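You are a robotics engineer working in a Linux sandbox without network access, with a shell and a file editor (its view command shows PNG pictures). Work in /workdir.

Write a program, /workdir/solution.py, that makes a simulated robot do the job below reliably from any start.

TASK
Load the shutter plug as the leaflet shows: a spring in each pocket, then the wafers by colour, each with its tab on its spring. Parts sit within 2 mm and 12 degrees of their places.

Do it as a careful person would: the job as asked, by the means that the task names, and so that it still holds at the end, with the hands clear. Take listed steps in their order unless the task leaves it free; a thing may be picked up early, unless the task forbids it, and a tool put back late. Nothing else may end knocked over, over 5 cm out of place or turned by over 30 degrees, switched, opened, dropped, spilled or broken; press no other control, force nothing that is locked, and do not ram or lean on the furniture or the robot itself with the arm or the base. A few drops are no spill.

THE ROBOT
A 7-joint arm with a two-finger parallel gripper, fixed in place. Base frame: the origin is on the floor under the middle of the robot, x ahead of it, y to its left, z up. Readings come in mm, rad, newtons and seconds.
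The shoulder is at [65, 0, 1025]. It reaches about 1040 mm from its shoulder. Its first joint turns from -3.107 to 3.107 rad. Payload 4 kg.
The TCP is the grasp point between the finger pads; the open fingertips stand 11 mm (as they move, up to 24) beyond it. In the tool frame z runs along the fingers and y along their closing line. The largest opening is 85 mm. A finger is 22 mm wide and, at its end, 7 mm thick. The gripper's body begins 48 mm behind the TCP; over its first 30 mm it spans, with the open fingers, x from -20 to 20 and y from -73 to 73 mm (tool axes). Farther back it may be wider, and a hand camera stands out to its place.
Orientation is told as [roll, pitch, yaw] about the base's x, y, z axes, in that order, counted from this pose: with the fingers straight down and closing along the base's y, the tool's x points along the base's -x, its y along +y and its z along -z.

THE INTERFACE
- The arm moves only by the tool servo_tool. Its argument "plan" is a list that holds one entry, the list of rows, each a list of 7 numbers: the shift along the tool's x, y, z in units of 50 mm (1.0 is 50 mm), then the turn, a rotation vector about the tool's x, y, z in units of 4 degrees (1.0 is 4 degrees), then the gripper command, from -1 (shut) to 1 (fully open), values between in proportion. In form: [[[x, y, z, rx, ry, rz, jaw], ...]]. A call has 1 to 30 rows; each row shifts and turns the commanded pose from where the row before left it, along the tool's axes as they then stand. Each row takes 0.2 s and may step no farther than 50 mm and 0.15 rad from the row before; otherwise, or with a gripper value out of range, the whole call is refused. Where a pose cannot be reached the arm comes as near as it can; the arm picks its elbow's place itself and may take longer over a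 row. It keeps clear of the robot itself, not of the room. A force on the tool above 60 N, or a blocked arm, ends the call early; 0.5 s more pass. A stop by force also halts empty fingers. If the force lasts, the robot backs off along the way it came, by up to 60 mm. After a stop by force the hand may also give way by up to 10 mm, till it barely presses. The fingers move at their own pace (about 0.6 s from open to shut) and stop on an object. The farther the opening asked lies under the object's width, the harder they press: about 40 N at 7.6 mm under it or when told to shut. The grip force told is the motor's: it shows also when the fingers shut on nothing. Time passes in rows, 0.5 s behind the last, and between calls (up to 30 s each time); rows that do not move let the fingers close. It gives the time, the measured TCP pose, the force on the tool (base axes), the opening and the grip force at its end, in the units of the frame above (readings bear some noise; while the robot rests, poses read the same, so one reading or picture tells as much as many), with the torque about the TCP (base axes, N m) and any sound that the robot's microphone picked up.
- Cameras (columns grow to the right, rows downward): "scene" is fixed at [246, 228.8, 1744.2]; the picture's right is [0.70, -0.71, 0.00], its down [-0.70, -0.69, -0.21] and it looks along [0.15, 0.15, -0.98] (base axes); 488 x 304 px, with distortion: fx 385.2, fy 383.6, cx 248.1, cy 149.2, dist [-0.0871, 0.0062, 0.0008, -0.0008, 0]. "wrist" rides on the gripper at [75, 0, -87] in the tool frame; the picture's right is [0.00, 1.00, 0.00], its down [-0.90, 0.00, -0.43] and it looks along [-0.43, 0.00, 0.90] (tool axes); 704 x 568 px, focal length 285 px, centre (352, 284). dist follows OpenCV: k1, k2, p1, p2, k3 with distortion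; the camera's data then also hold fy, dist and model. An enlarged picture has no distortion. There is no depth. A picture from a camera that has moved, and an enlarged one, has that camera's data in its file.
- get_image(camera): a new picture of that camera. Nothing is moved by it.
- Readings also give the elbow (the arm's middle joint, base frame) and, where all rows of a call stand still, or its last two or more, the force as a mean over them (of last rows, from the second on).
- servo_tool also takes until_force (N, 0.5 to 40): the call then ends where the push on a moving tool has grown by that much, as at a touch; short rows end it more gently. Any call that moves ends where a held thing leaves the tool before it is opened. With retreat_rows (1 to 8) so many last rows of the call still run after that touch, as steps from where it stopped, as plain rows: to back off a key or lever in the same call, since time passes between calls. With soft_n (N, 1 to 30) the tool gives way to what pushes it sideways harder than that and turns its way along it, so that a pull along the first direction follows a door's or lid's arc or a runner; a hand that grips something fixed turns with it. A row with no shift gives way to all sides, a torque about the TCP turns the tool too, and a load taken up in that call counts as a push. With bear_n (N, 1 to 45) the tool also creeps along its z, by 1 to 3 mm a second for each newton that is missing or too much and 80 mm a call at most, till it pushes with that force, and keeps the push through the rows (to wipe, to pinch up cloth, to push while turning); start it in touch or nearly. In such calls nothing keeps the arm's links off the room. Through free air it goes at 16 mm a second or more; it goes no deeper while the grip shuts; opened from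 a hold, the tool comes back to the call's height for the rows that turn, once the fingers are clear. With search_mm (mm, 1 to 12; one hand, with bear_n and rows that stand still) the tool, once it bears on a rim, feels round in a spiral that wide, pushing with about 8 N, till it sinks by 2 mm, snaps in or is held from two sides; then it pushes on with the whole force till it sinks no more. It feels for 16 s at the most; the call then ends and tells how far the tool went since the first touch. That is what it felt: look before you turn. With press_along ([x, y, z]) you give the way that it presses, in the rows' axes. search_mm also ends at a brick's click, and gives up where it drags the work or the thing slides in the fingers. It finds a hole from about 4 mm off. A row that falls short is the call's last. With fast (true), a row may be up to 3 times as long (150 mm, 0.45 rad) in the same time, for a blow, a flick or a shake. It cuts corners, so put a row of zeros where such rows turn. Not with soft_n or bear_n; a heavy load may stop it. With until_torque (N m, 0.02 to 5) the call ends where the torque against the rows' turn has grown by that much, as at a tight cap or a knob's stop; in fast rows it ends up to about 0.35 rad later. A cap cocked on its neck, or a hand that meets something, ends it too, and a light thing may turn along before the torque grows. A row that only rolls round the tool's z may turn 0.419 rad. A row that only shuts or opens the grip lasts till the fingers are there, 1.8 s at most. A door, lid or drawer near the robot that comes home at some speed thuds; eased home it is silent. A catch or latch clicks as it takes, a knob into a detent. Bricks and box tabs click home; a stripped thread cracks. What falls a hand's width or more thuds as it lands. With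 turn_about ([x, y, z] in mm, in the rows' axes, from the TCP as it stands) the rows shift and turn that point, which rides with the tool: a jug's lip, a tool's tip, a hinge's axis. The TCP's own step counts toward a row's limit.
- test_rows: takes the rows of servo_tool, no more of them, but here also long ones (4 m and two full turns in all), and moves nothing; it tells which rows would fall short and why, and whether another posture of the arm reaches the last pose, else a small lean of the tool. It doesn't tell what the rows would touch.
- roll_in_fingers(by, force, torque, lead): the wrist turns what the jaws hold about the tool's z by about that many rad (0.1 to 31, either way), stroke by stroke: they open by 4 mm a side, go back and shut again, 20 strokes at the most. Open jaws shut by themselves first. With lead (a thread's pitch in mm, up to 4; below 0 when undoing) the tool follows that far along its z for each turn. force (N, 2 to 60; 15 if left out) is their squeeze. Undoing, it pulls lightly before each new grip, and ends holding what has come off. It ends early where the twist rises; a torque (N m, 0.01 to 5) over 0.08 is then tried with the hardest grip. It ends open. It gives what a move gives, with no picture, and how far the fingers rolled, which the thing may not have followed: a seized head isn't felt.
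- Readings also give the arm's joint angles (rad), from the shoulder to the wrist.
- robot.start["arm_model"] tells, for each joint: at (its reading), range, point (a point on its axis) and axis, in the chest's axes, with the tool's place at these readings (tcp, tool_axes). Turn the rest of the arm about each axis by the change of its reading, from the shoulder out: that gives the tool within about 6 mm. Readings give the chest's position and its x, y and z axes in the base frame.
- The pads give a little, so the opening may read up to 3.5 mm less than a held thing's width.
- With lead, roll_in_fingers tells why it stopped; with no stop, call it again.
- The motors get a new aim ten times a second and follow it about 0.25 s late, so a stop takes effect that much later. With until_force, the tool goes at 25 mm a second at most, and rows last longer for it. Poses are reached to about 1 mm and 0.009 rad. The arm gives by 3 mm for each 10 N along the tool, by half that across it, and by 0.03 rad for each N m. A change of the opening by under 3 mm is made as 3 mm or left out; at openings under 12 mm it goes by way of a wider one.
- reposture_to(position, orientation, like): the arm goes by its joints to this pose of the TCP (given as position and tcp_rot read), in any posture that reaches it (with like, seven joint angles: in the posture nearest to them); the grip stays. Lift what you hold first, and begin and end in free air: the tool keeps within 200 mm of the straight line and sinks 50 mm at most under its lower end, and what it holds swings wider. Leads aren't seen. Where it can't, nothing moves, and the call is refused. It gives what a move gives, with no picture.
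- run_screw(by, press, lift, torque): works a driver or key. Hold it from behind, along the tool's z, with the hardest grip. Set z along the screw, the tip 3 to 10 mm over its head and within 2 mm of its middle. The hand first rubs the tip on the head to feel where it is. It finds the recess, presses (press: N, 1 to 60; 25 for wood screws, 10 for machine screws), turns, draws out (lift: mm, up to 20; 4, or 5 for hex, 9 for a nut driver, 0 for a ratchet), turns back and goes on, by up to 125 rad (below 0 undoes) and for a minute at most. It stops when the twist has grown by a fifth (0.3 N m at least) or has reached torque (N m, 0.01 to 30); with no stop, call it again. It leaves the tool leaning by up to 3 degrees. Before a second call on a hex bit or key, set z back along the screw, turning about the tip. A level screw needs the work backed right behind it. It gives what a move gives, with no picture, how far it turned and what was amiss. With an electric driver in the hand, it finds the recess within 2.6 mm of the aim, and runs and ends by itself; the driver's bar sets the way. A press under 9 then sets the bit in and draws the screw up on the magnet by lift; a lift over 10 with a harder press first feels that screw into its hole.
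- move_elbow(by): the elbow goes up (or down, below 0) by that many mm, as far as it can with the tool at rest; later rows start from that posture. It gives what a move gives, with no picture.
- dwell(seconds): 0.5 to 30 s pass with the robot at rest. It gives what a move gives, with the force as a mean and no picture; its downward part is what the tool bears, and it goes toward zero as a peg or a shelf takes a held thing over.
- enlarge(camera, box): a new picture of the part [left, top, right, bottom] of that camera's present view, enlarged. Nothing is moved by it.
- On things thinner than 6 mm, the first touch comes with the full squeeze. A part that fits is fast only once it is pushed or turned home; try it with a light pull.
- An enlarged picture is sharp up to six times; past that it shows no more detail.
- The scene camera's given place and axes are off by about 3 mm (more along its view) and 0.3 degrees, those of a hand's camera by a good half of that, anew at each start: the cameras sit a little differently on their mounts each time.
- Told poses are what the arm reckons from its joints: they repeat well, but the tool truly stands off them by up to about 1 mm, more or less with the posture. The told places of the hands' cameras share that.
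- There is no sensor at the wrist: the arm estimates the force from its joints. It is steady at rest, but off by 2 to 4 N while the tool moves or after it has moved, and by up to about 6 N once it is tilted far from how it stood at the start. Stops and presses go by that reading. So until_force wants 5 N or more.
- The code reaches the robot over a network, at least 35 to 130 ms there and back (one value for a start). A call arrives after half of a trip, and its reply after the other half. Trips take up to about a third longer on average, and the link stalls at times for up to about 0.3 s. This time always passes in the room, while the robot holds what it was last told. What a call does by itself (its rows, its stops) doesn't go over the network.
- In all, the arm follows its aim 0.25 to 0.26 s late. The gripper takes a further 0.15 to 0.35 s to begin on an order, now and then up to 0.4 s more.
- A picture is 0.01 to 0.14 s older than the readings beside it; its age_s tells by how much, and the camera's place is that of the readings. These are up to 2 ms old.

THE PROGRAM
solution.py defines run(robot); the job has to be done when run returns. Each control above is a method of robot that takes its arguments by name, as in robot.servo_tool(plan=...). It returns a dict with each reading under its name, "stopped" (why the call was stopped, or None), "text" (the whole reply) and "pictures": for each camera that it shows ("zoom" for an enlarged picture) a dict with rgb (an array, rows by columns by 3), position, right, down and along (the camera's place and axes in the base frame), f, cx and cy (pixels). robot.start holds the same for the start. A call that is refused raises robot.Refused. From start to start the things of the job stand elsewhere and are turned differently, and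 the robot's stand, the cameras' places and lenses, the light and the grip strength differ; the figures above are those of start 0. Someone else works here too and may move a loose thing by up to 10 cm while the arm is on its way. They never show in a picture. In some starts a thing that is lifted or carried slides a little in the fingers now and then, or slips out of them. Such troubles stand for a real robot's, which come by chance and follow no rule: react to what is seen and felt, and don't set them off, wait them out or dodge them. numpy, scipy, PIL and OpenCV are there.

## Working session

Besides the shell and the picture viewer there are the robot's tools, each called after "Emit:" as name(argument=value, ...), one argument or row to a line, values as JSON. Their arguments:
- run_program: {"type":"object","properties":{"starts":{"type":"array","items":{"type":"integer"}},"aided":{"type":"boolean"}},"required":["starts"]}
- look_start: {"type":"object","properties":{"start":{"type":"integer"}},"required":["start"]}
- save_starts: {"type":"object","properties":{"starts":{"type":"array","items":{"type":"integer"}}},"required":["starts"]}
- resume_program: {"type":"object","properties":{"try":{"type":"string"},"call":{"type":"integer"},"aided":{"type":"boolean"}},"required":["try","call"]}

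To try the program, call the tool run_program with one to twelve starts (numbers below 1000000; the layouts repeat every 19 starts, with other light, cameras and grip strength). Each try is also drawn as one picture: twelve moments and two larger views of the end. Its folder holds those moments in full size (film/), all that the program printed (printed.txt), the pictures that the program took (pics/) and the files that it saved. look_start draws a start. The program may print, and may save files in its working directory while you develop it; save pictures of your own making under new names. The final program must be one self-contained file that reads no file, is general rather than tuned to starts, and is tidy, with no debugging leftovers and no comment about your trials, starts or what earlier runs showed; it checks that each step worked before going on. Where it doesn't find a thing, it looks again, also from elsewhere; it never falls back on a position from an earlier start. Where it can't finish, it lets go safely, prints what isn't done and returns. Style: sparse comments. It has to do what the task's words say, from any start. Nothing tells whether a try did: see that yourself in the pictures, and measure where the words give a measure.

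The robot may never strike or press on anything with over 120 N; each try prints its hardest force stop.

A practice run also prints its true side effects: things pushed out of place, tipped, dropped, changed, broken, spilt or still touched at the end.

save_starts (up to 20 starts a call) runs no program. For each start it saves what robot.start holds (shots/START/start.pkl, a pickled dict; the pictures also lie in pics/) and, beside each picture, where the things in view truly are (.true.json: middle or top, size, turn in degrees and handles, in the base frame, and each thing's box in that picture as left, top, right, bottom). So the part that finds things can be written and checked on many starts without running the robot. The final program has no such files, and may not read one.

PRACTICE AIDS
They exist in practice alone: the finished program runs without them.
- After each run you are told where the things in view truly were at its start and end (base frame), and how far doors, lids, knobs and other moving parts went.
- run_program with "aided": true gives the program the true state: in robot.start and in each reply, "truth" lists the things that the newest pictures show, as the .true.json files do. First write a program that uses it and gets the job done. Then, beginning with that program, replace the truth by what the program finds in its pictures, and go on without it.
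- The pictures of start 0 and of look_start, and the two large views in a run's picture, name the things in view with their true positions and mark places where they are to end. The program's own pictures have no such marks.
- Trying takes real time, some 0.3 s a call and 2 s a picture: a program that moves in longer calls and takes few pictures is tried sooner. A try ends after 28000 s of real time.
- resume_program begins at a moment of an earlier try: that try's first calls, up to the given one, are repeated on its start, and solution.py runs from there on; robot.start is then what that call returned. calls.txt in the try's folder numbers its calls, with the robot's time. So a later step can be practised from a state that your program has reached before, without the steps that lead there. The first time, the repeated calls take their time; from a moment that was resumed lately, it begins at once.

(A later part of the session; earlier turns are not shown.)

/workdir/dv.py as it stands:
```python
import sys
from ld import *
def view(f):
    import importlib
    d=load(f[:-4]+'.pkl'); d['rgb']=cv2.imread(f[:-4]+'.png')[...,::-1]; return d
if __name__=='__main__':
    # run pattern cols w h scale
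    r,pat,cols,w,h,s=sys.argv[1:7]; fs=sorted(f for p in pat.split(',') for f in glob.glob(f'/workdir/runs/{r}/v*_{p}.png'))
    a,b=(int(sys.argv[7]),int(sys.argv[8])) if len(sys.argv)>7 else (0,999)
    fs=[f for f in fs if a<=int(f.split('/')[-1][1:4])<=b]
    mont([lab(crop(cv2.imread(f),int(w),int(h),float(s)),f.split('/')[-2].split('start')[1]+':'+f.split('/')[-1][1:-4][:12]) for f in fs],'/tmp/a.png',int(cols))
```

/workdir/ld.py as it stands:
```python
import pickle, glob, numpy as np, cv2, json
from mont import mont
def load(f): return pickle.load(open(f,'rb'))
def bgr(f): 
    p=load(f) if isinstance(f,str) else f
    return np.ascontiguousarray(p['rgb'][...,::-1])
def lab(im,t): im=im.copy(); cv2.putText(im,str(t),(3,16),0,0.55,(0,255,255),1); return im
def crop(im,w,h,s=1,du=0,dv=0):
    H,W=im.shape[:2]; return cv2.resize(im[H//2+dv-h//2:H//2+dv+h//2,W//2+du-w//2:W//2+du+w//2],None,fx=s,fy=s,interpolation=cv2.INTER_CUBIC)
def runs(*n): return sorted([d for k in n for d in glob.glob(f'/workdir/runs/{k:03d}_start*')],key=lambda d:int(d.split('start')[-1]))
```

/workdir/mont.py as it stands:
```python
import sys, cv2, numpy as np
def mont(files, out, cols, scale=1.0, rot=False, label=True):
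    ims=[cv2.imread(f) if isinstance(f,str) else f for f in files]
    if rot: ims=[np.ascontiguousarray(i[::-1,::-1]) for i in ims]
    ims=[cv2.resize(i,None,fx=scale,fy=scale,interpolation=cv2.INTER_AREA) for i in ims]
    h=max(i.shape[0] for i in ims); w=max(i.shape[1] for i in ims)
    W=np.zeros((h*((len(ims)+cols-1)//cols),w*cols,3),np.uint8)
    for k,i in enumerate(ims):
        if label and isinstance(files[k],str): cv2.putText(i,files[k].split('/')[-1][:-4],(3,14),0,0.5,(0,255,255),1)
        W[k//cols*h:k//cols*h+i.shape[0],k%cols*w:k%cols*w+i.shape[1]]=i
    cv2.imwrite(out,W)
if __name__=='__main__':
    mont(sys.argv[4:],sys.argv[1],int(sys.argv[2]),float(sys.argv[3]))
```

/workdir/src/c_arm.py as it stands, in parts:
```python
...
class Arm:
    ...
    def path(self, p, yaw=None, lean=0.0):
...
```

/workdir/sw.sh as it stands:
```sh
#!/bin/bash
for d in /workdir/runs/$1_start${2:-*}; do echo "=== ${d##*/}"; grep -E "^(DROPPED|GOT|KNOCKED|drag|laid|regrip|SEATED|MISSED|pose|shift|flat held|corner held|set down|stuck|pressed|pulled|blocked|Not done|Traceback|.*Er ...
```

View /tmp/a.png

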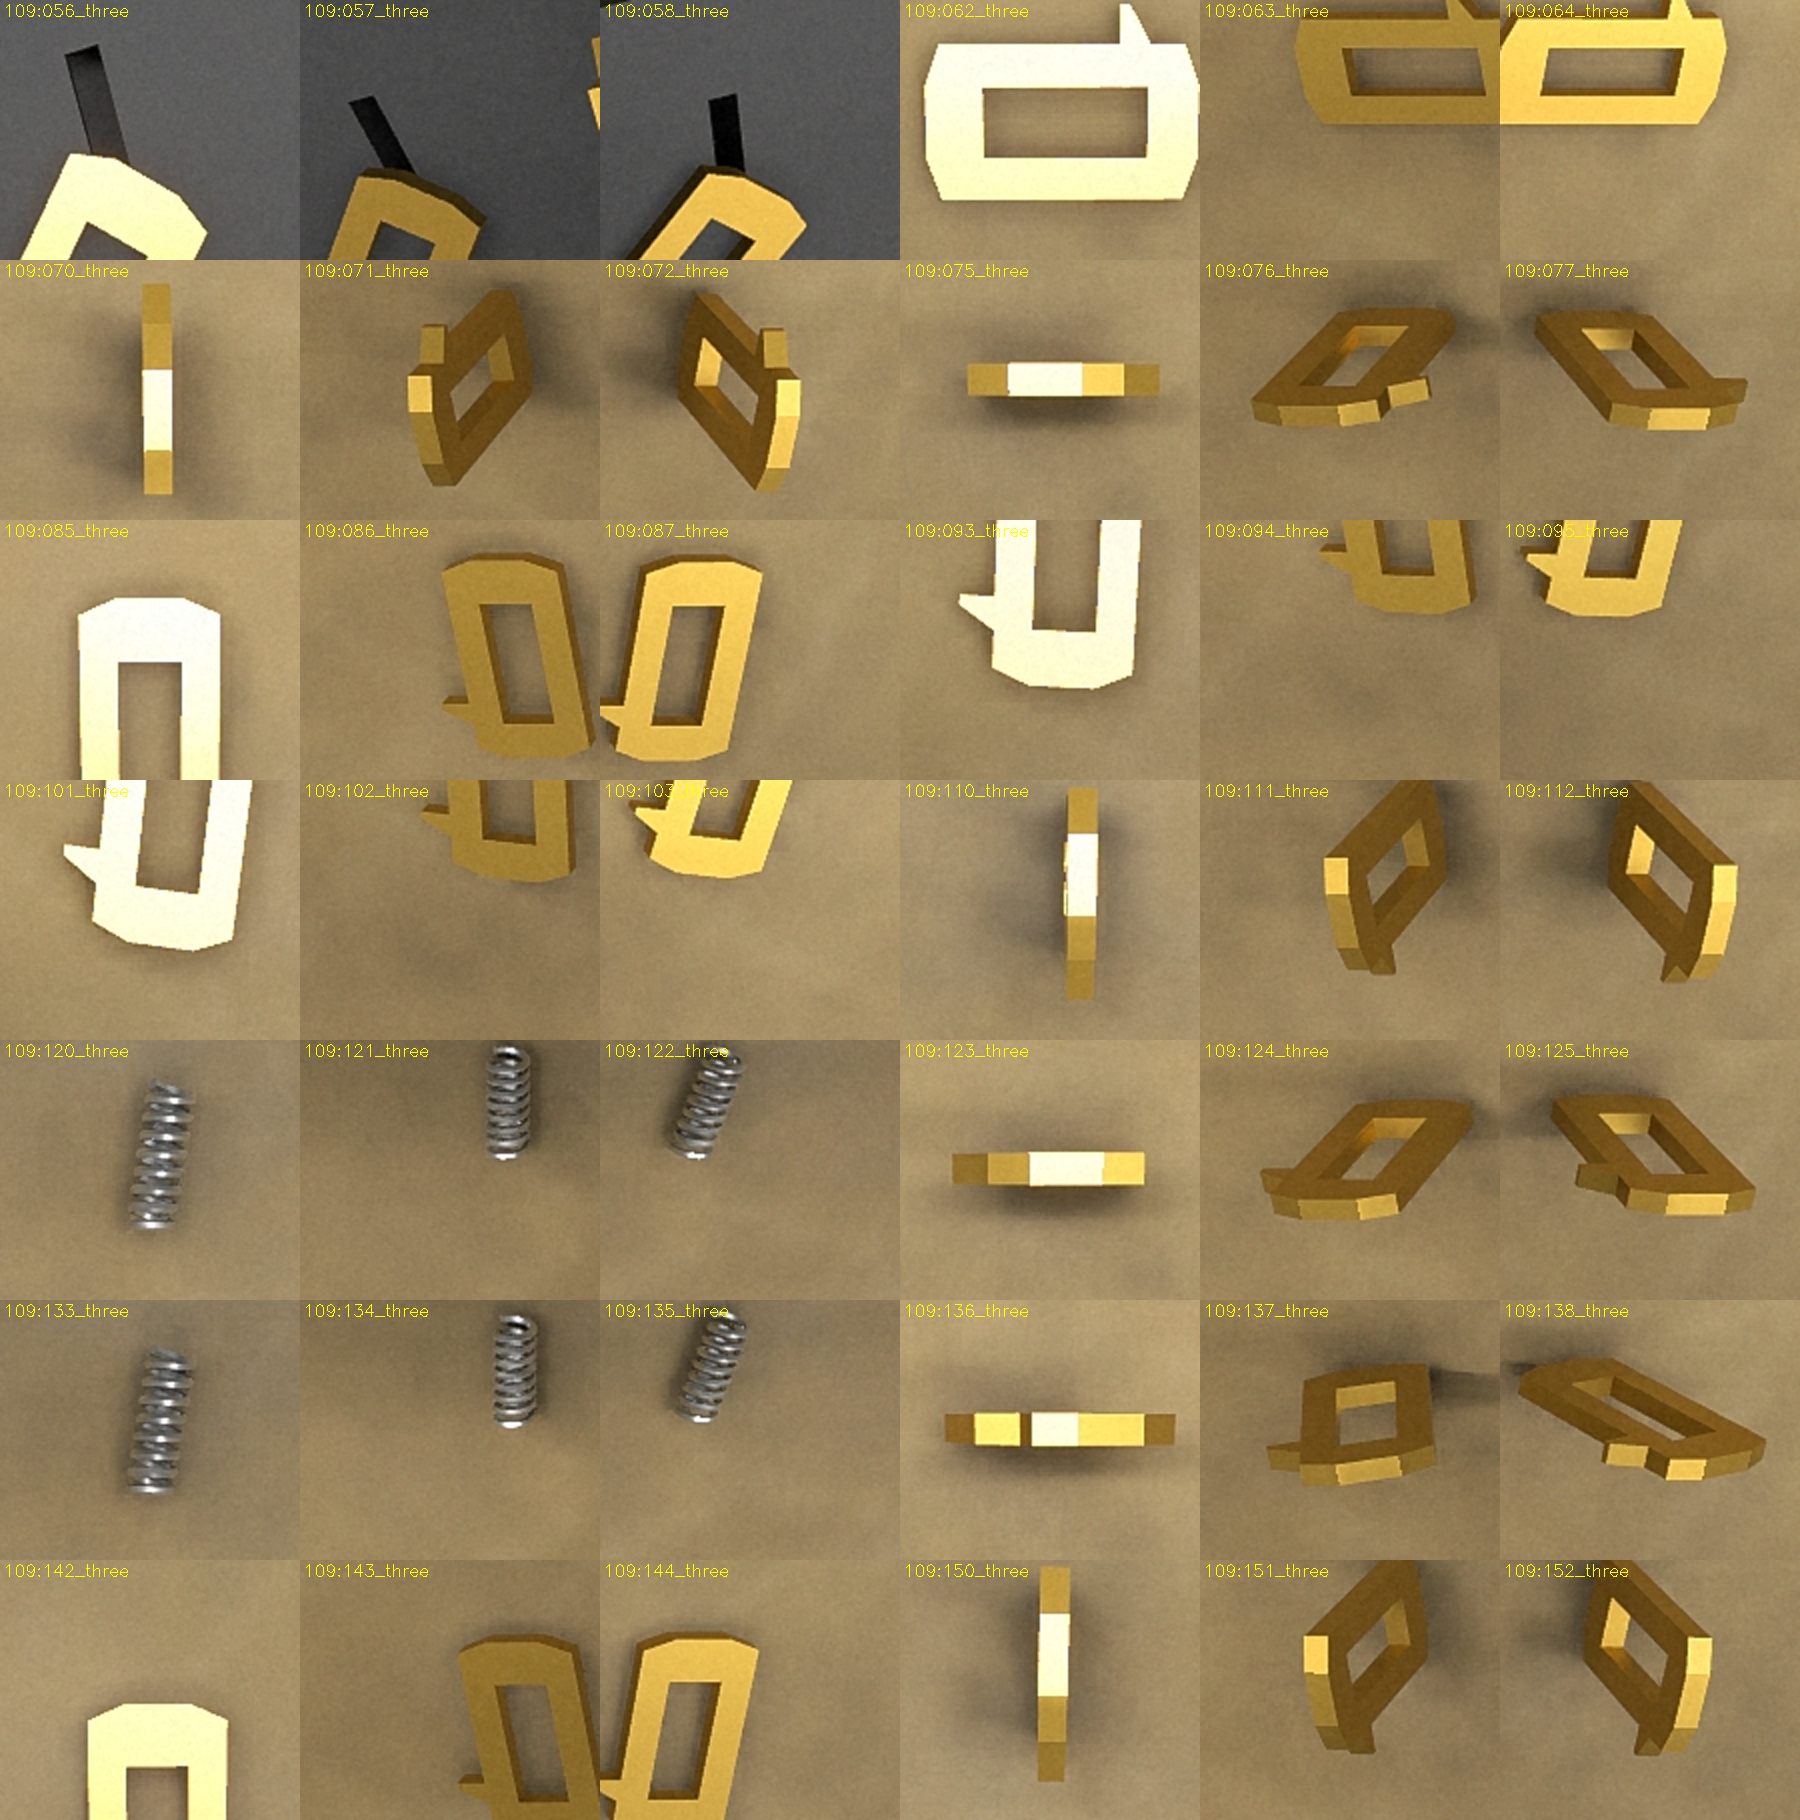

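```bash
cd /workdir && for d in runs/0[23]*_start*; do if grep -q "^stuck" $d/log.txt 2>/dev/null; then echo "== $d"; grep -E "^(release|stuck|pressed|pulled)" $d/log.txt | grep -B1 -A1 "^stuck" | cut -c1-60 | sed -E 's/([0-9]\.[0-9]{2})[0-9]+/\1/g' | tr '\n' ';'; echo; fi; done; grep -h "^pressed" runs/0[23]*/log.txt | wc -l
python3 - <<'E'
import sys; sys.path.insert(0,'/workdir')
from ld import *
fs=['039_start109/v080_wcheck','039_start109/v115_wcheck','039_start109/v128_wcheck','039_start109/v155_wcheck','039_start109/v079_wrel','039_start109/v084_slots']
mont([lab(crop(cv2.imread(f'/workdir/runs/{f}.png'),260,260,2.3,0,-20),f[-12:]) for f in fs],'/tmp/a.png',3)
E
```

```text
== runs/026_start13
release [-3.25  0.57  5.1 ];stuck 9.84;stuck 9.94;stuck 9.74;pressed 10.24;
== runs/026_start5
release [9.76 0.08 4.18];stuck 3.25;stuck 3.25;pressed 0.05;
== runs/028_start14
pressed 3.79;stuck 16.79;pressed 1.49;
== runs/031_start1
release [-16.14  -0.56   5.71];stuck 3.35;stuck 3.25;stuck 3.45;pressed 3.75;
== runs/031_start11
release [-16.42  -0.34   4.68];stuck 3.47;stuck 3.57;stuck 3.47;pressed 4.67;
== runs/031_start5
release [-16.6   -0.29   5.79];stuck 3.45;stuck 3.65;stuck 3.15;pressed 4.65;
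== runs/031_start6
release [-15.97  -0.11   3.59];stuck 3.60;stuck 3.70;stuck 3.90;pressed 4.80;
== runs/032_start1
release [-16.38   0.33   1.67];stuck 3.92;stuck 3.82;stuck 3.92;pressed 4.02;--;release [-9.78 -0.41  1.43];stuck 3.22;stuck 3.22;stuck 3.12;pressed 3.42;
== runs/032_start11
release [-10.     0.07   2.3 ];stuck 3.27;stuck 3.47;stuck 3.47;pressed 4.87;
== runs/032_start14
release [-3.06 -0.48  1.93];stuck 3.20;stuck 3.20;pressed 0.10;
== runs/032_start5
release [-10.05  -0.63   1.99];stuck 3.48;stuck 3.58;stuck 3.48;pressed 4.38;--;release [-3.14 -0.07  2.67];stuck 3.08;stuck 2.98;pressed 1.38;
== runs/032_start9
release [-9.73 -0.76  1.89];stuck 3.62;stuck 3.62;stuck 3.62;pressed 3.92;
== runs/036_start100
release [-3.42  0.11  1.81];stuck 2.91;pressed -0.69;
== runs/036_start101
release [10.01  0.39  0.81];stuck 7.68;stuck 7.48;stuck 7.38;pressed 7.58;
== runs/036_start110
release [-16.18  -0.04   1.85];stuck 3.20;stuck 3.40;pressed 0.70;
== runs/039_start107
release [-16.98   0.04   2.19] 2.27;stuck 3.17;pressed 0.17;
== runs/039_start109
release [-10.07   0.26   1.  ] 1.21;stuck 3.31;stuck 3.71;stuck 3.31;pressed 4.71;--;release [-9.69  0.83  2.02] 1.61;stuck 4.21;stuck 3.81;stuck 3.71;pressed 3.91;--;release [-10.55  -0.3    2.29] 2.31;stuck 3.81;stuck 3.81;stuck 3.81;pressed 4.01;
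== runs/039_start114
release [-9.51  0.3   1.67] 1.99;stuck 2.99;stuck 3.09;stuck 3.09;pressed 4.29;
143
```

View /tmp/a.png

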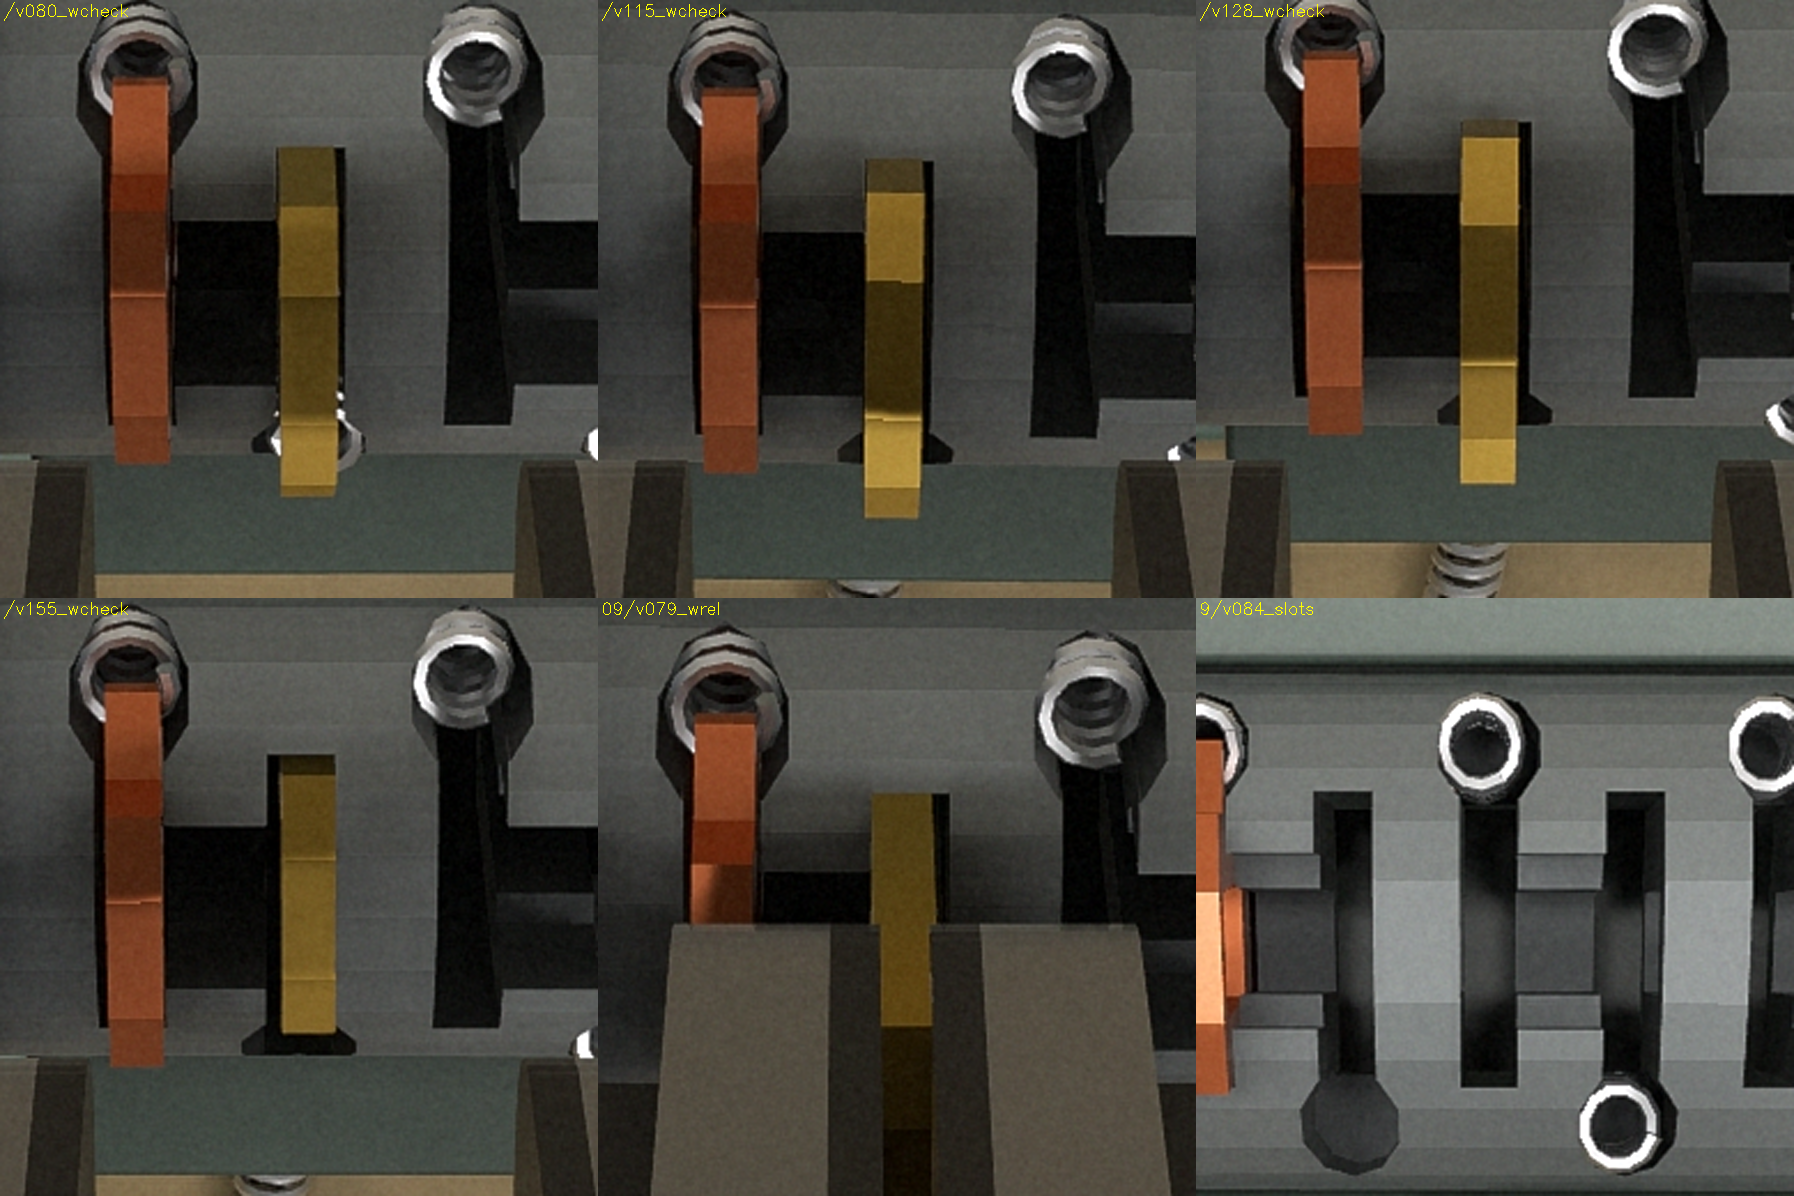

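```bash
cd /workdir && ./sw.sh 039 108 130 | tail -n +8
```

```text
flat held 11.0 [-0.2   0.36  0.32]
set down [0.06 0.62 0.12]
corner held 4.2
set down [ 0.91 -0.29  0.96]
release [16.44 -7.69  5.52] [-1.3, -1.1, 2.1]
release [-16.54   0.5    2.3 ] 2.23
pressed 0.23
SEATED 0 505.4
DROPPED 1 brass [146.88  43.44  19.36] 540.5
MISSED dropped on purpose [554.3 316.8 831.9] 0.0 [0.42, 0.87, -0.27, 1.25, 0.24, 1.04, -0.76]
pose [165.64  23.56  23.31] [0.28 0.96 0.04] 0.92 379 brass
pose [175.66  86.04   8.17] [-0.98  0.21 -0.05] 0.99 609 brass
shift 12.0 [-3.93 -0.74 -4.26] 2.61 10.99 2
flat held 1.9 [-0.28  0.81 -3.74] tilt 78.24 -4.44
set down [-0.59  0.64 -0.7 ]
pose [  1.84 -94.48  11.07] [-0.03  1.    0.03] 0.99 471 brass
release [-8.93  0.31  1.58] 1.33
pressed 1.23
SEATED 1 691.1
release [-2.62 -0.67  2.27] 1.73
pressed 0.13
SEATED 2 747.4
DROPPED 3 steel [211.05   1.14  26.6 ] 778.8
MISSED dropped on purpose [570.1 240.6 838.9] 0.0 [0.57, 0.79, 0.25, 1.36, -0.22, 1.00, -0.08]
pose [202.15  18.11  21.19] [-0.12  0.   -0.99] 0.98 1055 steel
shift 1.98 [ 3.6   2.   -1.81] 14.10 194.95 0
flat held 14.1 [-0.09  0.5  -0.2 ] tilt 89.62 -4.03
MISSED stopped in row 24: the held thing left the tool; the commanded pose is now the measured one [384.8 430.1 785.3] 9.1 [0.76,
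pose [-9.7   1.5  45.37] [-0.2   0.03 -0.98] 0.82 2458 steel
pose [10.82  5.29 47.95] [0.33 0.9  0.29] 0.64 477 steel
pose [-51.6    3.69   9.72] [-0.06  0.01 -1.  ] 0.98 962 steel
shift 1.99 [-7.91  9.06 -1.39] 14.67 -45.23 0
flat held 11.0 [-0.42 -0.02 -0.37] tilt 89.63 -12.66
set down [ 1.04 -0.74  5.17]
pose [  2.72 -93.8    2.02] [-0.08  0.01 -1.  ] 0.98 1187 steel
shift 1.99 [-2.15  0.62 -1.54] 14.16 -42.73 0
flat held 14.1 [ 0.23 -0.27 -0.31] tilt 89.28 -1.73
MISSED stopped in row 8: the held thing left the tool; the commanded pose is now the measured one [385.4 428.5 833.1] 0.0 [0.76, 
pose [-10.38   0.54  43.21] [0.23 0.32 0.92] 0.83 2654 steel
pose [15.4   0.51 40.52] [-0.28 -0.52 -0.81] 0.73 696 steel
pose [  1.35 -15.04  24.23] [ 0.97 -0.04 -0.23] 0.64 90 steel
pose [ 45.79 -18.87  10.52] [-0.18 -0.97 -0.14] 0.48 35 steel
pose [264.74 -35.18  27.37] [-0.3  -0.95 -0.03] 0.89 448 brass
pose [168.45  22.05  23.15] [0.34 0.94 0.06] 0.89 406 brass
pose [-45.91  25.11  10.25] [-0.12 -0.96 -0.26] 0.67 517 steel
pose [-161.11   52.56    6.34] [ 0.99 -0.06 -0.13] 0.96 326 steel
shift 12.0 [ 0.43 -3.98 -4.29] 3.65 95.22 2
flat held 1.9 [ 0.16 -0.55 -2.39] tilt 93.71 -4.09
set down [-0.29 -0.05  0.82]
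pose [ -0.46 -94.81  11.05] [ 0.36  0.93 -0.03] 0.88 168 steel
shift 12.0 [-5.52  5.79 -1.11] 2.75 -46.32 2
flat held 1.9 [ 0.05 -0.37 -3.71] tilt 20.46 -7.36
set down [ 0.24 -0.89  0.15]
pose [   0.49 -107.52    2.22] [ 0.04 -0.03 -1.  ] 0.98 587 steel
shift 2.04 [-2.45 -3.21 -1.51] 15.10 60.46 0
flat held 7.2 [0.41 0.76 1.  ] tilt 91.62 -4.03
MISSED the fingers do not hold the wafer [346.5 309.9 766. ] 16.7 [1.30, 0.79, 0.72, 1.95, -0.80, 0.71, -2.16]
pose [   0.39 -107.24    1.77] [-0.05  0.   -1.  ] 0.98 534 steel
shift 2.09 [-1.23 -1.61 -1.37] 15.57 61.45 0
flat held 7.2 [ 0.88 -0.07  1.45] tilt 89.83 -1.83
MISSED the fingers do not hold the wafer [348.7 311.4 766. ] 17.5 [1.22, 0.75, 0.59, 1.94, -0.68, 0.65, -2.25]
pose [   0.88 -106.73    2.29] [-0.05 -0.   -1.  ] 0.98 574 steel
shift 1.99 [-2.97 -2.77 -1.4 ] 16.76 33.12 0
flat held 14.1 [ 0.26  0.43 -0.73] tilt 90.39 -3.71
laid [-0.28  0.21  0.22] 14.1
regrip [-1.23  0.47 -0.78] 14.1
set down [0.   0.2  0.46]
pose [ 59.47 -92.67  11.82] [ 0.12  0.99 -0.04] 0.93 117 steel
MISSED stopped in row 6: the held thing left the tool; the commanded pose is now the measured one [419.7 365.2 839. ] 0.0 [1.07, 
pose [-10.34   0.75  43.38] [0.21 0.29 0.94] 0.84 2598 steel
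pose [10.46  5.63 47.7 ] [0.36 0.9  0.25] 0.68 558 steel
pose [-46.91 -24.76  10.53] [-0.28 -0.94 -0.21] 0.62 249 steel
pose [ 56.66 -72.69   7.45] [ 1.   -0.06  0.04] 0.96 322 steel
shift 12.0 [ 1.34  1.48 -4.21] 2.44 228.29 2
flat held 1.9 [ 0.02  0.75 -3.47] tilt 93.64 -2.76
set down [ 0.25 -0.34  0.99]
pose [   2.84 -104.48   10.84] [0.29 0.96 0.04] 0.85 173 steel
shift 12.0 [ 1.49 -1.33 -1.07] 2.91 137.98 2
flat held 1.9 [-0.06  0.81 -4.62] tilt 16.92 -1.18
set down [-0.36  0.98  0.21]
pose [ -2.2  -91.31   2.42] [-0.06  0.01 -1.  ] 0.98 560 steel
shift 1.99 [ 0.71  2.12 -1.38] 14.18 224.66 0
flat held 14.1 [ 0.12  0.32 -0.78] tilt 89.47 -2.29
laid [0.15 0.11 0.22] 14.1
regrip [-1.19  0.4  -0.63] 14.1
set down [ 0.35 -0.34  0.53]
pose [ -10.52 -107.12    2.02] [0.07 0.   1.  ] 0.98 799 steel
shift 2.00 [-5.19  6.17 -1.39] 14.16 -42.71 0
flat held 14.1 [-0.27  0.71 -0.53] tilt 90.18 -8.73
set down [0.38 0.27 0.16]
pose [   0.71 -102.83    1.37] [-0.07  0.02  1.  ] 0.98 1083 steel
shift 1.93 [ 3.64 -4.87 -1.35] 14.17 -223.66 0
flat held 14.1 [0.58 0.34 0.13] tilt 89.07 -6.35
MISSED stopped in row 3: the held thing left the tool; the commanded pose is now the measured one [354.3 311.4 788.8] 9.5 [1.14, 
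pose [  -0.08 -109.62    1.24] [-0.07  0.02  1.  ] 0.98 758 steel
shift 1.77 [-3.7   1.82 -1.22] 14.17 -220.36 0
flat held 14.1 [-0.24 -0.3   0.13] tilt 89.01 3.79
laid [-0.14  0.34  0.  ] 14.1
regrip [-2.36  0.09 -1.18] 14.1
set down [ 0.47  0.41 -1.02]
pose [ -58.05 -102.11   12.04] [0.12 0.99 0.01] 0.93 110 steel
release [3.32 0.52 2.17] 1.63
pressed 0.53
SEATED 3 1925.0
pose [-11.15   2.39  49.64] [-0.22 -0.3  -0.93] 0.83 1973 steel
shift 3.87 [ 7.27 -6.87 -0.86] 11.79 -43.92 0
flat held 14.4 [-0.33 -0.76 -4.17] tilt 107.63 10.05
MISSED the fingers do not hold the wafer [424.7 391.4 808.6] 23.9 [0.68, 0.80, -0.23, 1.49, 0.21, 0.87, 1.38]
pose [-10.56   0.3   43.18] [0.21 0.33 0.92] 0.85 2654 steel
pose [12.76  1.26 44.11] [ 0.23  0.34 -0.91] 0.73 632 steel
pose [  1.35 -15.92  23.66] [ 0.92 -0.29  0.25] 0.61 56 steel
DROPPED 4 copper [-2.09  2.1  29.6 ] 2020.7
MISSED dropped on purpose [423.8 388.8 842.2] 0.0 [0.78, 0.73, -0.05, 1.48, 0.04, 0.93, 0.71]
pose [-11.06   0.86  44.51] [-0.17 -0.35  0.92] 0.85 2706 steel
pose [13.17 -0.26 42.22] [ 0.25  0.2  -0.95] 0.73 587 steel
pose [  1.25 -15.99  24.58] [ 0.94 -0.22  0.27] 0.59 29 steel
pose [26.94 48.63  1.36] [-0.04 -0.01 -1.  ] 0.96 849 copper
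shift 1.99 [-0.56 10.09 -1.31] 15.25 -95.11 0
flat held 5.7 [1.32 0.83 1.7 ] tilt 90.39 -10.64
MISSED the fingers do not hold the wafer [477.8 415.7 765.9] 16.0 [0.78, 0.94, 0.0, 1.28, 0.0, 0.90, 0.70]
pose [-10.6    0.76  45.37] [-0.2   0.02 -0.98] 0.83 2678 steel
pose [13.65  0.05 45.37] [ 0.09 -0.28  0.96] 0.72 599 steel
pose [  0.42 -15.68  25.71] [ 0.97  0.08 -0.25] 0.57 37 steel
pose [27.01 47.53  1.22] [-0.01 -0.01 -1.  ] 0.96 614 copper
shift 1.99 [ 0.14 12.12 -1.13] 14.75 -98.76 0
flat held 6.1 [0.48 0.23 1.85] tilt 90.58 -11.93
MISSED the fingers do not hold the wafer [477.2 416.4 766.1] 16.0 [0.80, 0.94, 0.04, 1.29, -0.04, 0.90, 0.67]
pose [-11.23   0.79  44.16] [-0.17 -0.38  0.91] 0.85 2682 steel
pose [12.43  1.17 44.38] [ 0.23  0.34 -0.91] 0.73 630 steel
pose [  2.41 -14.9   32.58] [0.88 0.22 0.42] 0.73 35 steel
pose [28.23 47.13  1.16] [-0.05  0.03 -1.  ] 0.96 563 copper
shift 1.90 [ 0.52  8.07 -1.14] 15.76 -102.23 0
flat held 6.8 [-0.02  1.58  1.83] tilt 88.25 -8.34
MISSED the fingers do not hold the wafer [477.4 412.4 765.9] 16.3 [0.82, 0.94, 0.08, 1.30, -0.08, 0.89, 0.63]
pose [-10.7    0.02  43.36] [0.22 0.33 0.92] 0.84 2571 steel
pose [ 9.39 -4.77 34.32] [-0.07 -0.16 -0.98] 0.71 522 steel
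pose [29.92 48.62  1.35] [-0.05  0.04 -1.  ] 0.96 570 copper
shift 2.07 [ 0.96  8.03 -1.26] 15.76 254.68 0
flat held 7.6 [0.96 0.42 1.86] tilt 87.77 -8.36
MISSED the fingers do not hold the wafer [481.7 411.8 766.2] 17.1 [0.82, 0.95, 0.11, 1.27, -0.11, 0.92, 0.60]
Not done (too many attempts failed). Counted from the blue end, springs [] and wafers [5, 6] are not in.
real time 1420.51
```

```bash
cd /workdir && ./sw.sh 039 112 130 | tail -n +8; ls runs/039_start113 | grep -v '^v' ; ls runs/039_start113/film
```

```text
release [-16.52   0.14   2.89] 2.21
pressed 0.21
SEATED 0 355.3
MISSED the wafer is not where it was [610.8 327.8 805.9] 13.9 [0.87, 1.12, 0.89, 1.02, -0.81, 1.31, -2.15]
pose [127.21 -13.69  29.36] [-0.36 -0.93 -0.02] 0.83 322 steel
pose [153.75  -5.49  23.63] [ 0.31  0.95 -0.  ] 0.87 273 brass
pose [154.12  -3.39  29.96] [ 0.13 -0.99 -0.06] 0.70 49 steel
pose [46.89 19.29 10.27] [ 0.15  0.94 -0.29] 0.61 435 steel
pose [206.52  13.09  24.09] [-0.05  1.    0.  ] 0.95 66 steel
MISSED the wafer is not where it was [610.9 327.5 806. ] 13.6 [0.83, 1.09, 0.76, 1.01, -0.7, 1.26, -2.19]
pose [127.05 -13.83  29.26] [-0.35 -0.94 -0.02] 0.83 344 steel
pose [153.81  -5.37  24.15] [0.31 0.95 0.  ] 0.88 314 brass
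pose [156.22  -3.14  27.84] [-0.26 -0.94 -0.21] 0.59 40 steel
pose [46.96 19.73 10.12] [ 0.15  0.94 -0.3 ] 0.63 442 steel
pose [206.77  13.5   24.07] [-0.01  1.    0.03] 0.92 55 steel
MISSED the wafer is not where it was [611.4 327.8 806.1] 14.3 [0.83, 1.09, 0.77, 1.01, -0.70, 1.26, -2.20]
pose [127.42 -14.76  28.83] [-0.52 -0.85  0.02] 0.84 374 steel
pose [154.01  -5.4   24.16] [0.28 0.96 0.  ] 0.90 316 brass
pose [154.16  -6.67  26.34] [0.33 0.95 0.01] 0.71 42 steel
pose [46.54 19.51 10.31] [ 0.17  0.94 -0.3 ] 0.61 440 steel
pose [206.5   14.35  24.31] [0.15 0.99 0.01] 0.84 60 steel
MISSED the wafer is not where it was [610.5 327.9 806.3] 13.9 [0.84, 1.09, 0.78, 1.02, -0.71, 1.26, -2.17]
pose [127.28 -13.66  29.4 ] [-0.36 -0.93 -0.03] 0.83 358 steel
pose [153.36  -4.3   23.7 ] [ 0.25  0.97 -0.05] 0.92 375 brass
pose [153.49  -3.42  24.3 ] [-0.17 -0.99 -0.02] 0.81 53 steel
pose [180.26   4.08  24.15] [-0.04  1.    0.  ] 0.94 53 steel
pose [46.55 19.74 10.13] [ 0.16  0.94 -0.3 ] 0.63 456 steel
pose [206.41  14.48  24.36] [0.17 0.99 0.02] 0.81 67 steel
MISSED the wafer is not where it was [611.4 327.  805.7] 13.6 [0.83, 1.09, 0.76, 1.01, -0.69, 1.26, -2.19]
pose [127.08 -13.77  29.95] [-0.35 -0.94 -0.03] 0.84 349 steel
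pose [153.88  -5.41  24.28] [ 0.29  0.96 -0.  ] 0.91 318 brass
pose [180.05   5.1   24.56] [0.13 0.99 0.03] 0.81 46 steel
pose [46.77 19.76 10.38] [ 0.18  0.95 -0.27] 0.63 435 steel
pose [206.24  14.37  24.19] [0.15 0.99 0.01] 0.85 64 steel
MISSED the wafer is not where it was [611.  327.2 805.5] 13.6 [0.82, 1.09, 0.76, 1.01, -0.70, 1.26, -2.18]
pose [127.43 -14.04  29.47] [-0.44 -0.9   0.01] 0.82 328 steel
pose [154.07  -5.18  24.25] [0.31 0.95 0.01] 0.89 364 brass
pose [156.36  -2.44  29.61] [-0.02 -0.98 -0.21] 0.57 44 steel
pose [46.53 19.56 10.62] [ 0.17  0.94 -0.29] 0.62 448 steel
pose [206.46  13.26  24.02] [-0.02  1.   -0.01] 0.95 56 steel
MISSED the wafer is not where it was [610.9 327.6 806.2] 13.9 [0.84, 1.09, 0.77, 1.02, -0.71, 1.25, -2.19]
pose [127.37 -13.86  29.37] [-0.36 -0.93 -0.01] 0.84 323 steel
pose [154.1   -5.33  23.74] [0.3  0.95 0.  ] 0.90 323 brass
pose [156.51  -2.75  30.65] [-0.07 -0.97 -0.22] 0.57 41 steel
pose [46.89 19.81 10.64] [ 0.2   0.94 -0.28] 0.62 451 steel
pose [206.18  14.17  23.59] [ 0.16  0.99 -0.  ] 0.86 70 steel
MISSED the wafer is not where it was [610.9 327.3 806. ] 13.9 [0.84, 1.09, 0.78, 1.02, -0.72, 1.26, -2.17]
pose [127.21 -14.26  29.37] [-0.45 -0.89 -0.01] 0.83 329 steel
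pose [153.76  -5.23  23.85] [0.27 0.96 0.01] 0.91 327 steel
pose [153.46  -4.66  24.18] [ 0.39  0.92 -0.02] 0.87 44 brass
shift 12.0 [-0.85 -1.81 -1.09] 2.54 64.93 2
flat held 1.9 [ 0.16  0.34 -3.19] tilt 23.13 -1.40
set down [0.45 0.28 1.36]
pose [ -2.39 -86.75  10.95] [-0.35  0.93 -0.04] 0.96 414 brass
shift 12.0 [ 2.88 -2.78 -0.83] 2.81 -224.03 2
flat held 1.9 [ 0.19  0.5  -3.83] tilt 20.88 -3.57
set down [0.88 0.51 0.43]
pose [  1.6  -98.77   1.86] [-0.06 -0.02  1.  ] 0.96 525 brass
shift 1.99 [-2.57 -3.14 -1.49] 16.75 60.59 0
flat held 9.3 [0.22 0.33 1.17] tilt 90.85 -4.03
MISSED the fingers do not hold the wafer [456.8 350.5 762.8] 18.9 [1.10, 0.93, 0.66, 1.56, -0.68, 0.89, -2.27]
pose [  8.8  -98.28   6.57] [ 1.   -0.02  0.03] 0.98 542 brass
shift 12.0 [-1.28 -1.54 -3.97] 2.42 51.04 2
flat held 1.9 [-0.31  0.52 -3.17] tilt 90.61 -2.02
set down [0.34 0.16 0.57]
pose [ -38.42 -107.49   10.94] [0.35 0.94 0.02] 0.97 475 brass
shift 12.0 [ 1.4  -1.43 -1.09] 2.48 134.10 2
flat held 1.9 [-0.18  0.03 -4.03] tilt 20.21 -1.57
set down [-0.6   0.97  0.16]
pose [ -40.83 -107.06   11.04] [0.06 1.   0.03] 0.97 482 brass
DROPPED 1 brass [ 31.59 -11.92  27.56] 1213.2
MISSED dropped on purpose [542.1 390.5 838.4] 0.0 [0.67, 0.92, -0.01, 1.07, 0.01, 1.14, 0.61]
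pose [-10.71   2.08  45.93] [-0.25 -0.11  0.96] 0.73 1400 steel
pose [11.3   7.31 49.82] [ 0.8   0.6  -0.06] 0.79 458 steel
shift 12.0 [ 1.3  -1.52 -2.38] 3.25 131.11 2
flat held 0.0 [-0.31  0.41 -1.63] tilt 53.21 -1.28
MISSED the fingers do not hold the wafer [543.  421.  809.6] 9.9 [0.89, 1.02, 0.44, 1.01, -0.40, 1.17, -1.34]
pose [-10.46   1.98  45.94] [-0.28 -0.11  0.95] 0.73 1439 steel
pose [ 9.75 -1.88 40.41] [-0.27  0.87  0.41] 0.75 474 steel
pose [13.97  7.65 47.93] [ 0.11  0.99 -0.01] 0.70 54 steel
pose [ 30.77 -42.42   5.47] [0.21 0.34 0.92] 0.96 1076 brass
shift 4.95 [ -3.9  -11.35  -5.46] 11.72 -108.92 0
flat held 11.2 [-0.07  0.13 -0.33] tilt 70.00 11.81
set down [-0.74 -0.12  0.01]
pose [  -1.12 -107.23    2.32] [-0.07 -0.05  1.  ] 0.96 1062 brass
shift 2.03 [ 0.71  0.69 -1.74] 14.18 -45.76 0
flat held 13.9 [ 0.1  -0.16 -0.63] tilt 92.74 -0.14
laid [-0.12  0.3  -0.39] 13.9
regrip [-0.29  0.64 -0.68] 13.9
set down [-0.46  0.77  0.41]
pose [  -0.63 -108.03   12.2 ] [0.03 1.   0.01] 0.97 452 brass
shift 12.0 [-2.89 -2.77 -1.13] 2.23 -136.27 2
flat held 1.9 [-0.14 -0.24 -4.64] tilt -1.97 5.19
set down [ 0.28 -0.02  1.37]
pose [   0.73 -107.73   10.79] [0.04 1.   0.03] 0.96 464 brass
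release [-9.19  0.99  2.27] 2.01
pressed 0.81
SEATED 1 1551.8
release [-3.01  0.25  2.6 ] 2.11
pressed -0.28
SEATED 2 1605.6
MISSED the wafer is not where it was [688.  290.3 806.1] 13.9 [0.61, 1.20, 0.67, 0.66, -0.63, 1.40, -2.23]
pose [208.09  14.42  23.98] [-0.05  1.   -0.02] 0.97 57 steel
pose [261.54  33.74  26.36] [ 0.51  0.85 -0.13] 0.84 448 steel
shift 12.0 [-3.5  -7.19 -1.22] 4.92 64.40 2
flat held 1.9 [ 0.58  0.84 -4.17] tilt 31.18 -6.83
set down [0.16 0.49 3.7 ]
pose [  6.03 -86.74   7.65] [-0.98  0.19 -0.03] 0.97 513 copper
pose [18.34 -9.07 20.85] [-0.24  0.96  0.14] 0.57 21 steel
pose [  5.88 -86.55   8.29] [-0.98  0.2   0.02] 0.99 644 copper
pose [-41.5  -19.89  10.37] [-0.28 -0.92  0.27] 0.50 162 steel
MISSED the wafer is not where it was [692.  289.2 805.6] 13.6 [0.57, 1.19, 0.57, 0.64, -0.54, 1.38, -2.26]
pose [211.47  15.51  24.49] [-0.03  0.99 -0.12] 0.89 80 steel
pose [131.48 -11.77  27.18] [0.36 0.93 0.09] 0.86 412 steel
shift 12.0 [-0.9  -1.79 -1.15] 3.97 62.58 2
flat held 1.9 [-0.08 -0.27 -3.52] tilt 21.37 -2.08
set down [0.19 0.05 4.62]
pose [  -3.27 -147.43   11.7 ] [-0.35  0.94 -0.03] 0.96 479 brass
pose [  6.06 -86.34   7.73] [ 0.98 -0.18 -0.06] 0.97 495 copper
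pose [  -3.21 -147.27   12.4 ] [-0.37  0.93 -0.02] 0.98 455 brass
MISSED the wafer is not where it was [693.6 287.3 805.6] 13.6 [0.56, 1.19, 0.52, 0.62, -0.49, 1.39, -2.28]
Not done (too many attempts failed). Counted from the blue end, springs [] and wafers [4, 5, 6] are not in.
real time 1186.89
calls.txt
film
film.png
log.txt
pics
printed.txt
solution.py
00_0s.png
01_47s.png
02_92s.png
03_173s.png
04_273s.png
05_420s.png
06_608s.png
07_752s.png
08_925s.png
09_1203s.png
10_1481s.png
11_1798s.png
```

```bash
cd /workdir && grep -E "^(side|wafer |rack)|_pre " runs/039_start112/log.txt | cut -c1-150 | head -60; python3 dv.py 039_start112 wafer,pre 6 300 300 1 0 90
```

```text
rack score 0.9143430590629578
rack (array([668.24, 292.51, 757.89]), 154.0)
wafer 0 (array([608.86, 324.13, 772.89]), -25.957429342592402, 1, 'brass')
wafer 1 (array([633.88, 311.93, 772.89]), -26.20203433412386, 1, 'brass')
wafer 2 (array([658.96, 299.97, 772.88]), -26.444740561940563, 1, 'steel')
wafer 3 (array([684.18, 287.57, 772.88]), -25.917514190681608, 1, 'steel')
wafer 4 (array([709.23, 275.19, 772.88]), -26.46966341700026, 1, 'copper')
      [v038_pre t=305.2]
side [ 0.15 -0.73 -0.  ] 1.0
wafer 0 (array([608.84, 324.38, 772.88]), -26.37626297566503, 1, 'brass')
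      [v044_pre t=365.4]
side [ 0.97  1.97 -0.  ] 0.8452380952380952
rack score 0.9377807378768921
rack (array([670.97, 291.74, 757.89]), 154.0)
wafer 0 (array([609.27, 324.15, 772.89]), -26.4218208238944, 1, 'brass')
      [v068_pre t=437.1]
side [ 0.77  2.27 -0.  ] 0.8452380952380952
rack score 0.9274912476539612
rack (array([670.97, 291.74, 757.89]), 154.0)
wafer 0 (array([609.24, 324.24, 772.89]), -26.48621325497448, 1, 'brass')
      [v092_pre t=507.9]
side [ 0.76  2.11 -0.01] 0.8095238095238095
rack score 0.9336509108543396
rack (array([668.97, 291.74, 757.89]), 153.0)
wafer 0 (array([609.07, 323.87, 772.89]), -25.780380655267415, 1, 'brass')
      [v116_pre t=578.8]
side [ 0.2   2.07 -0.  ] 0.7619047619047619
rack score 0.9377332329750061
rack (array([668.97, 291.74, 757.89]), 154.0)
wafer 0 (array([609.21, 323.83, 772.89]), -25.88130939851212, 1, 'brass')
      [v140_pre t=653.3]
side [ 0.59  2.11 -0.01] 0.8571428571428571
rack score 0.9293702244758606
rack (array([668.97, 291.74, 757.89]), 153.0)
wafer 0 (array([608.97, 323.86, 772.89]), -25.796805015735313, 1, 'brass')
      [v164_pre t=726.4]
side [0.56 2.06 0.01] 0.5952380952380952
rack score 0.9419035315513611
rack (array([670.97, 291.74, 757.89]), 154.0)
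wafer 0 (array([609.08, 323.96, 772.89]), -26.455944849730866, 1, 'brass')
      [v188_pre t=798.5]
side [ 0.36  2.1  -0.01] 0.7976190476190477
rack score 0.9270600080490112
rack (array([668.97, 291.74, 757.89]), 154.0)
wafer 0 (array([609.08, 324.2 , 772.89]), -25.705416993601414, 1, 'brass')
      [v212_pre t=870.2]
side [ 0.92  2.   -0.  ] 0.6309523809523809
rack score 0.9307111501693726
rack (array([671.18, 291.48, 757.89]), 154.0)
wafer 0 (array([610.58, 323.21, 772.89]), -25.69813290065687, 1, 'brass')
wafer 1 None
wafer 2 (array([660.4 , 299.05, 772.89]), -26.197818674519965, 1, 'steel')
      [v304_pre t=1563.7]
side [ 0.15 -0.61 -0.  ] 1.0
wafer 3 (array([686.2 , 287.17, 772.88]), -26.016920712791464, 1, 'steel')
      [v310_pre t=1616.1]
side [ 0.79  1.92 -0.  ] 0.6904761904761905
rack score 0.9518299102783203
rack (array([674.64, 289.98, 757.89]), 154.0)
wafer 0 (array([613.1 , 322.54, 772.89]), -25.5736795193063, 1, 'brass')
```

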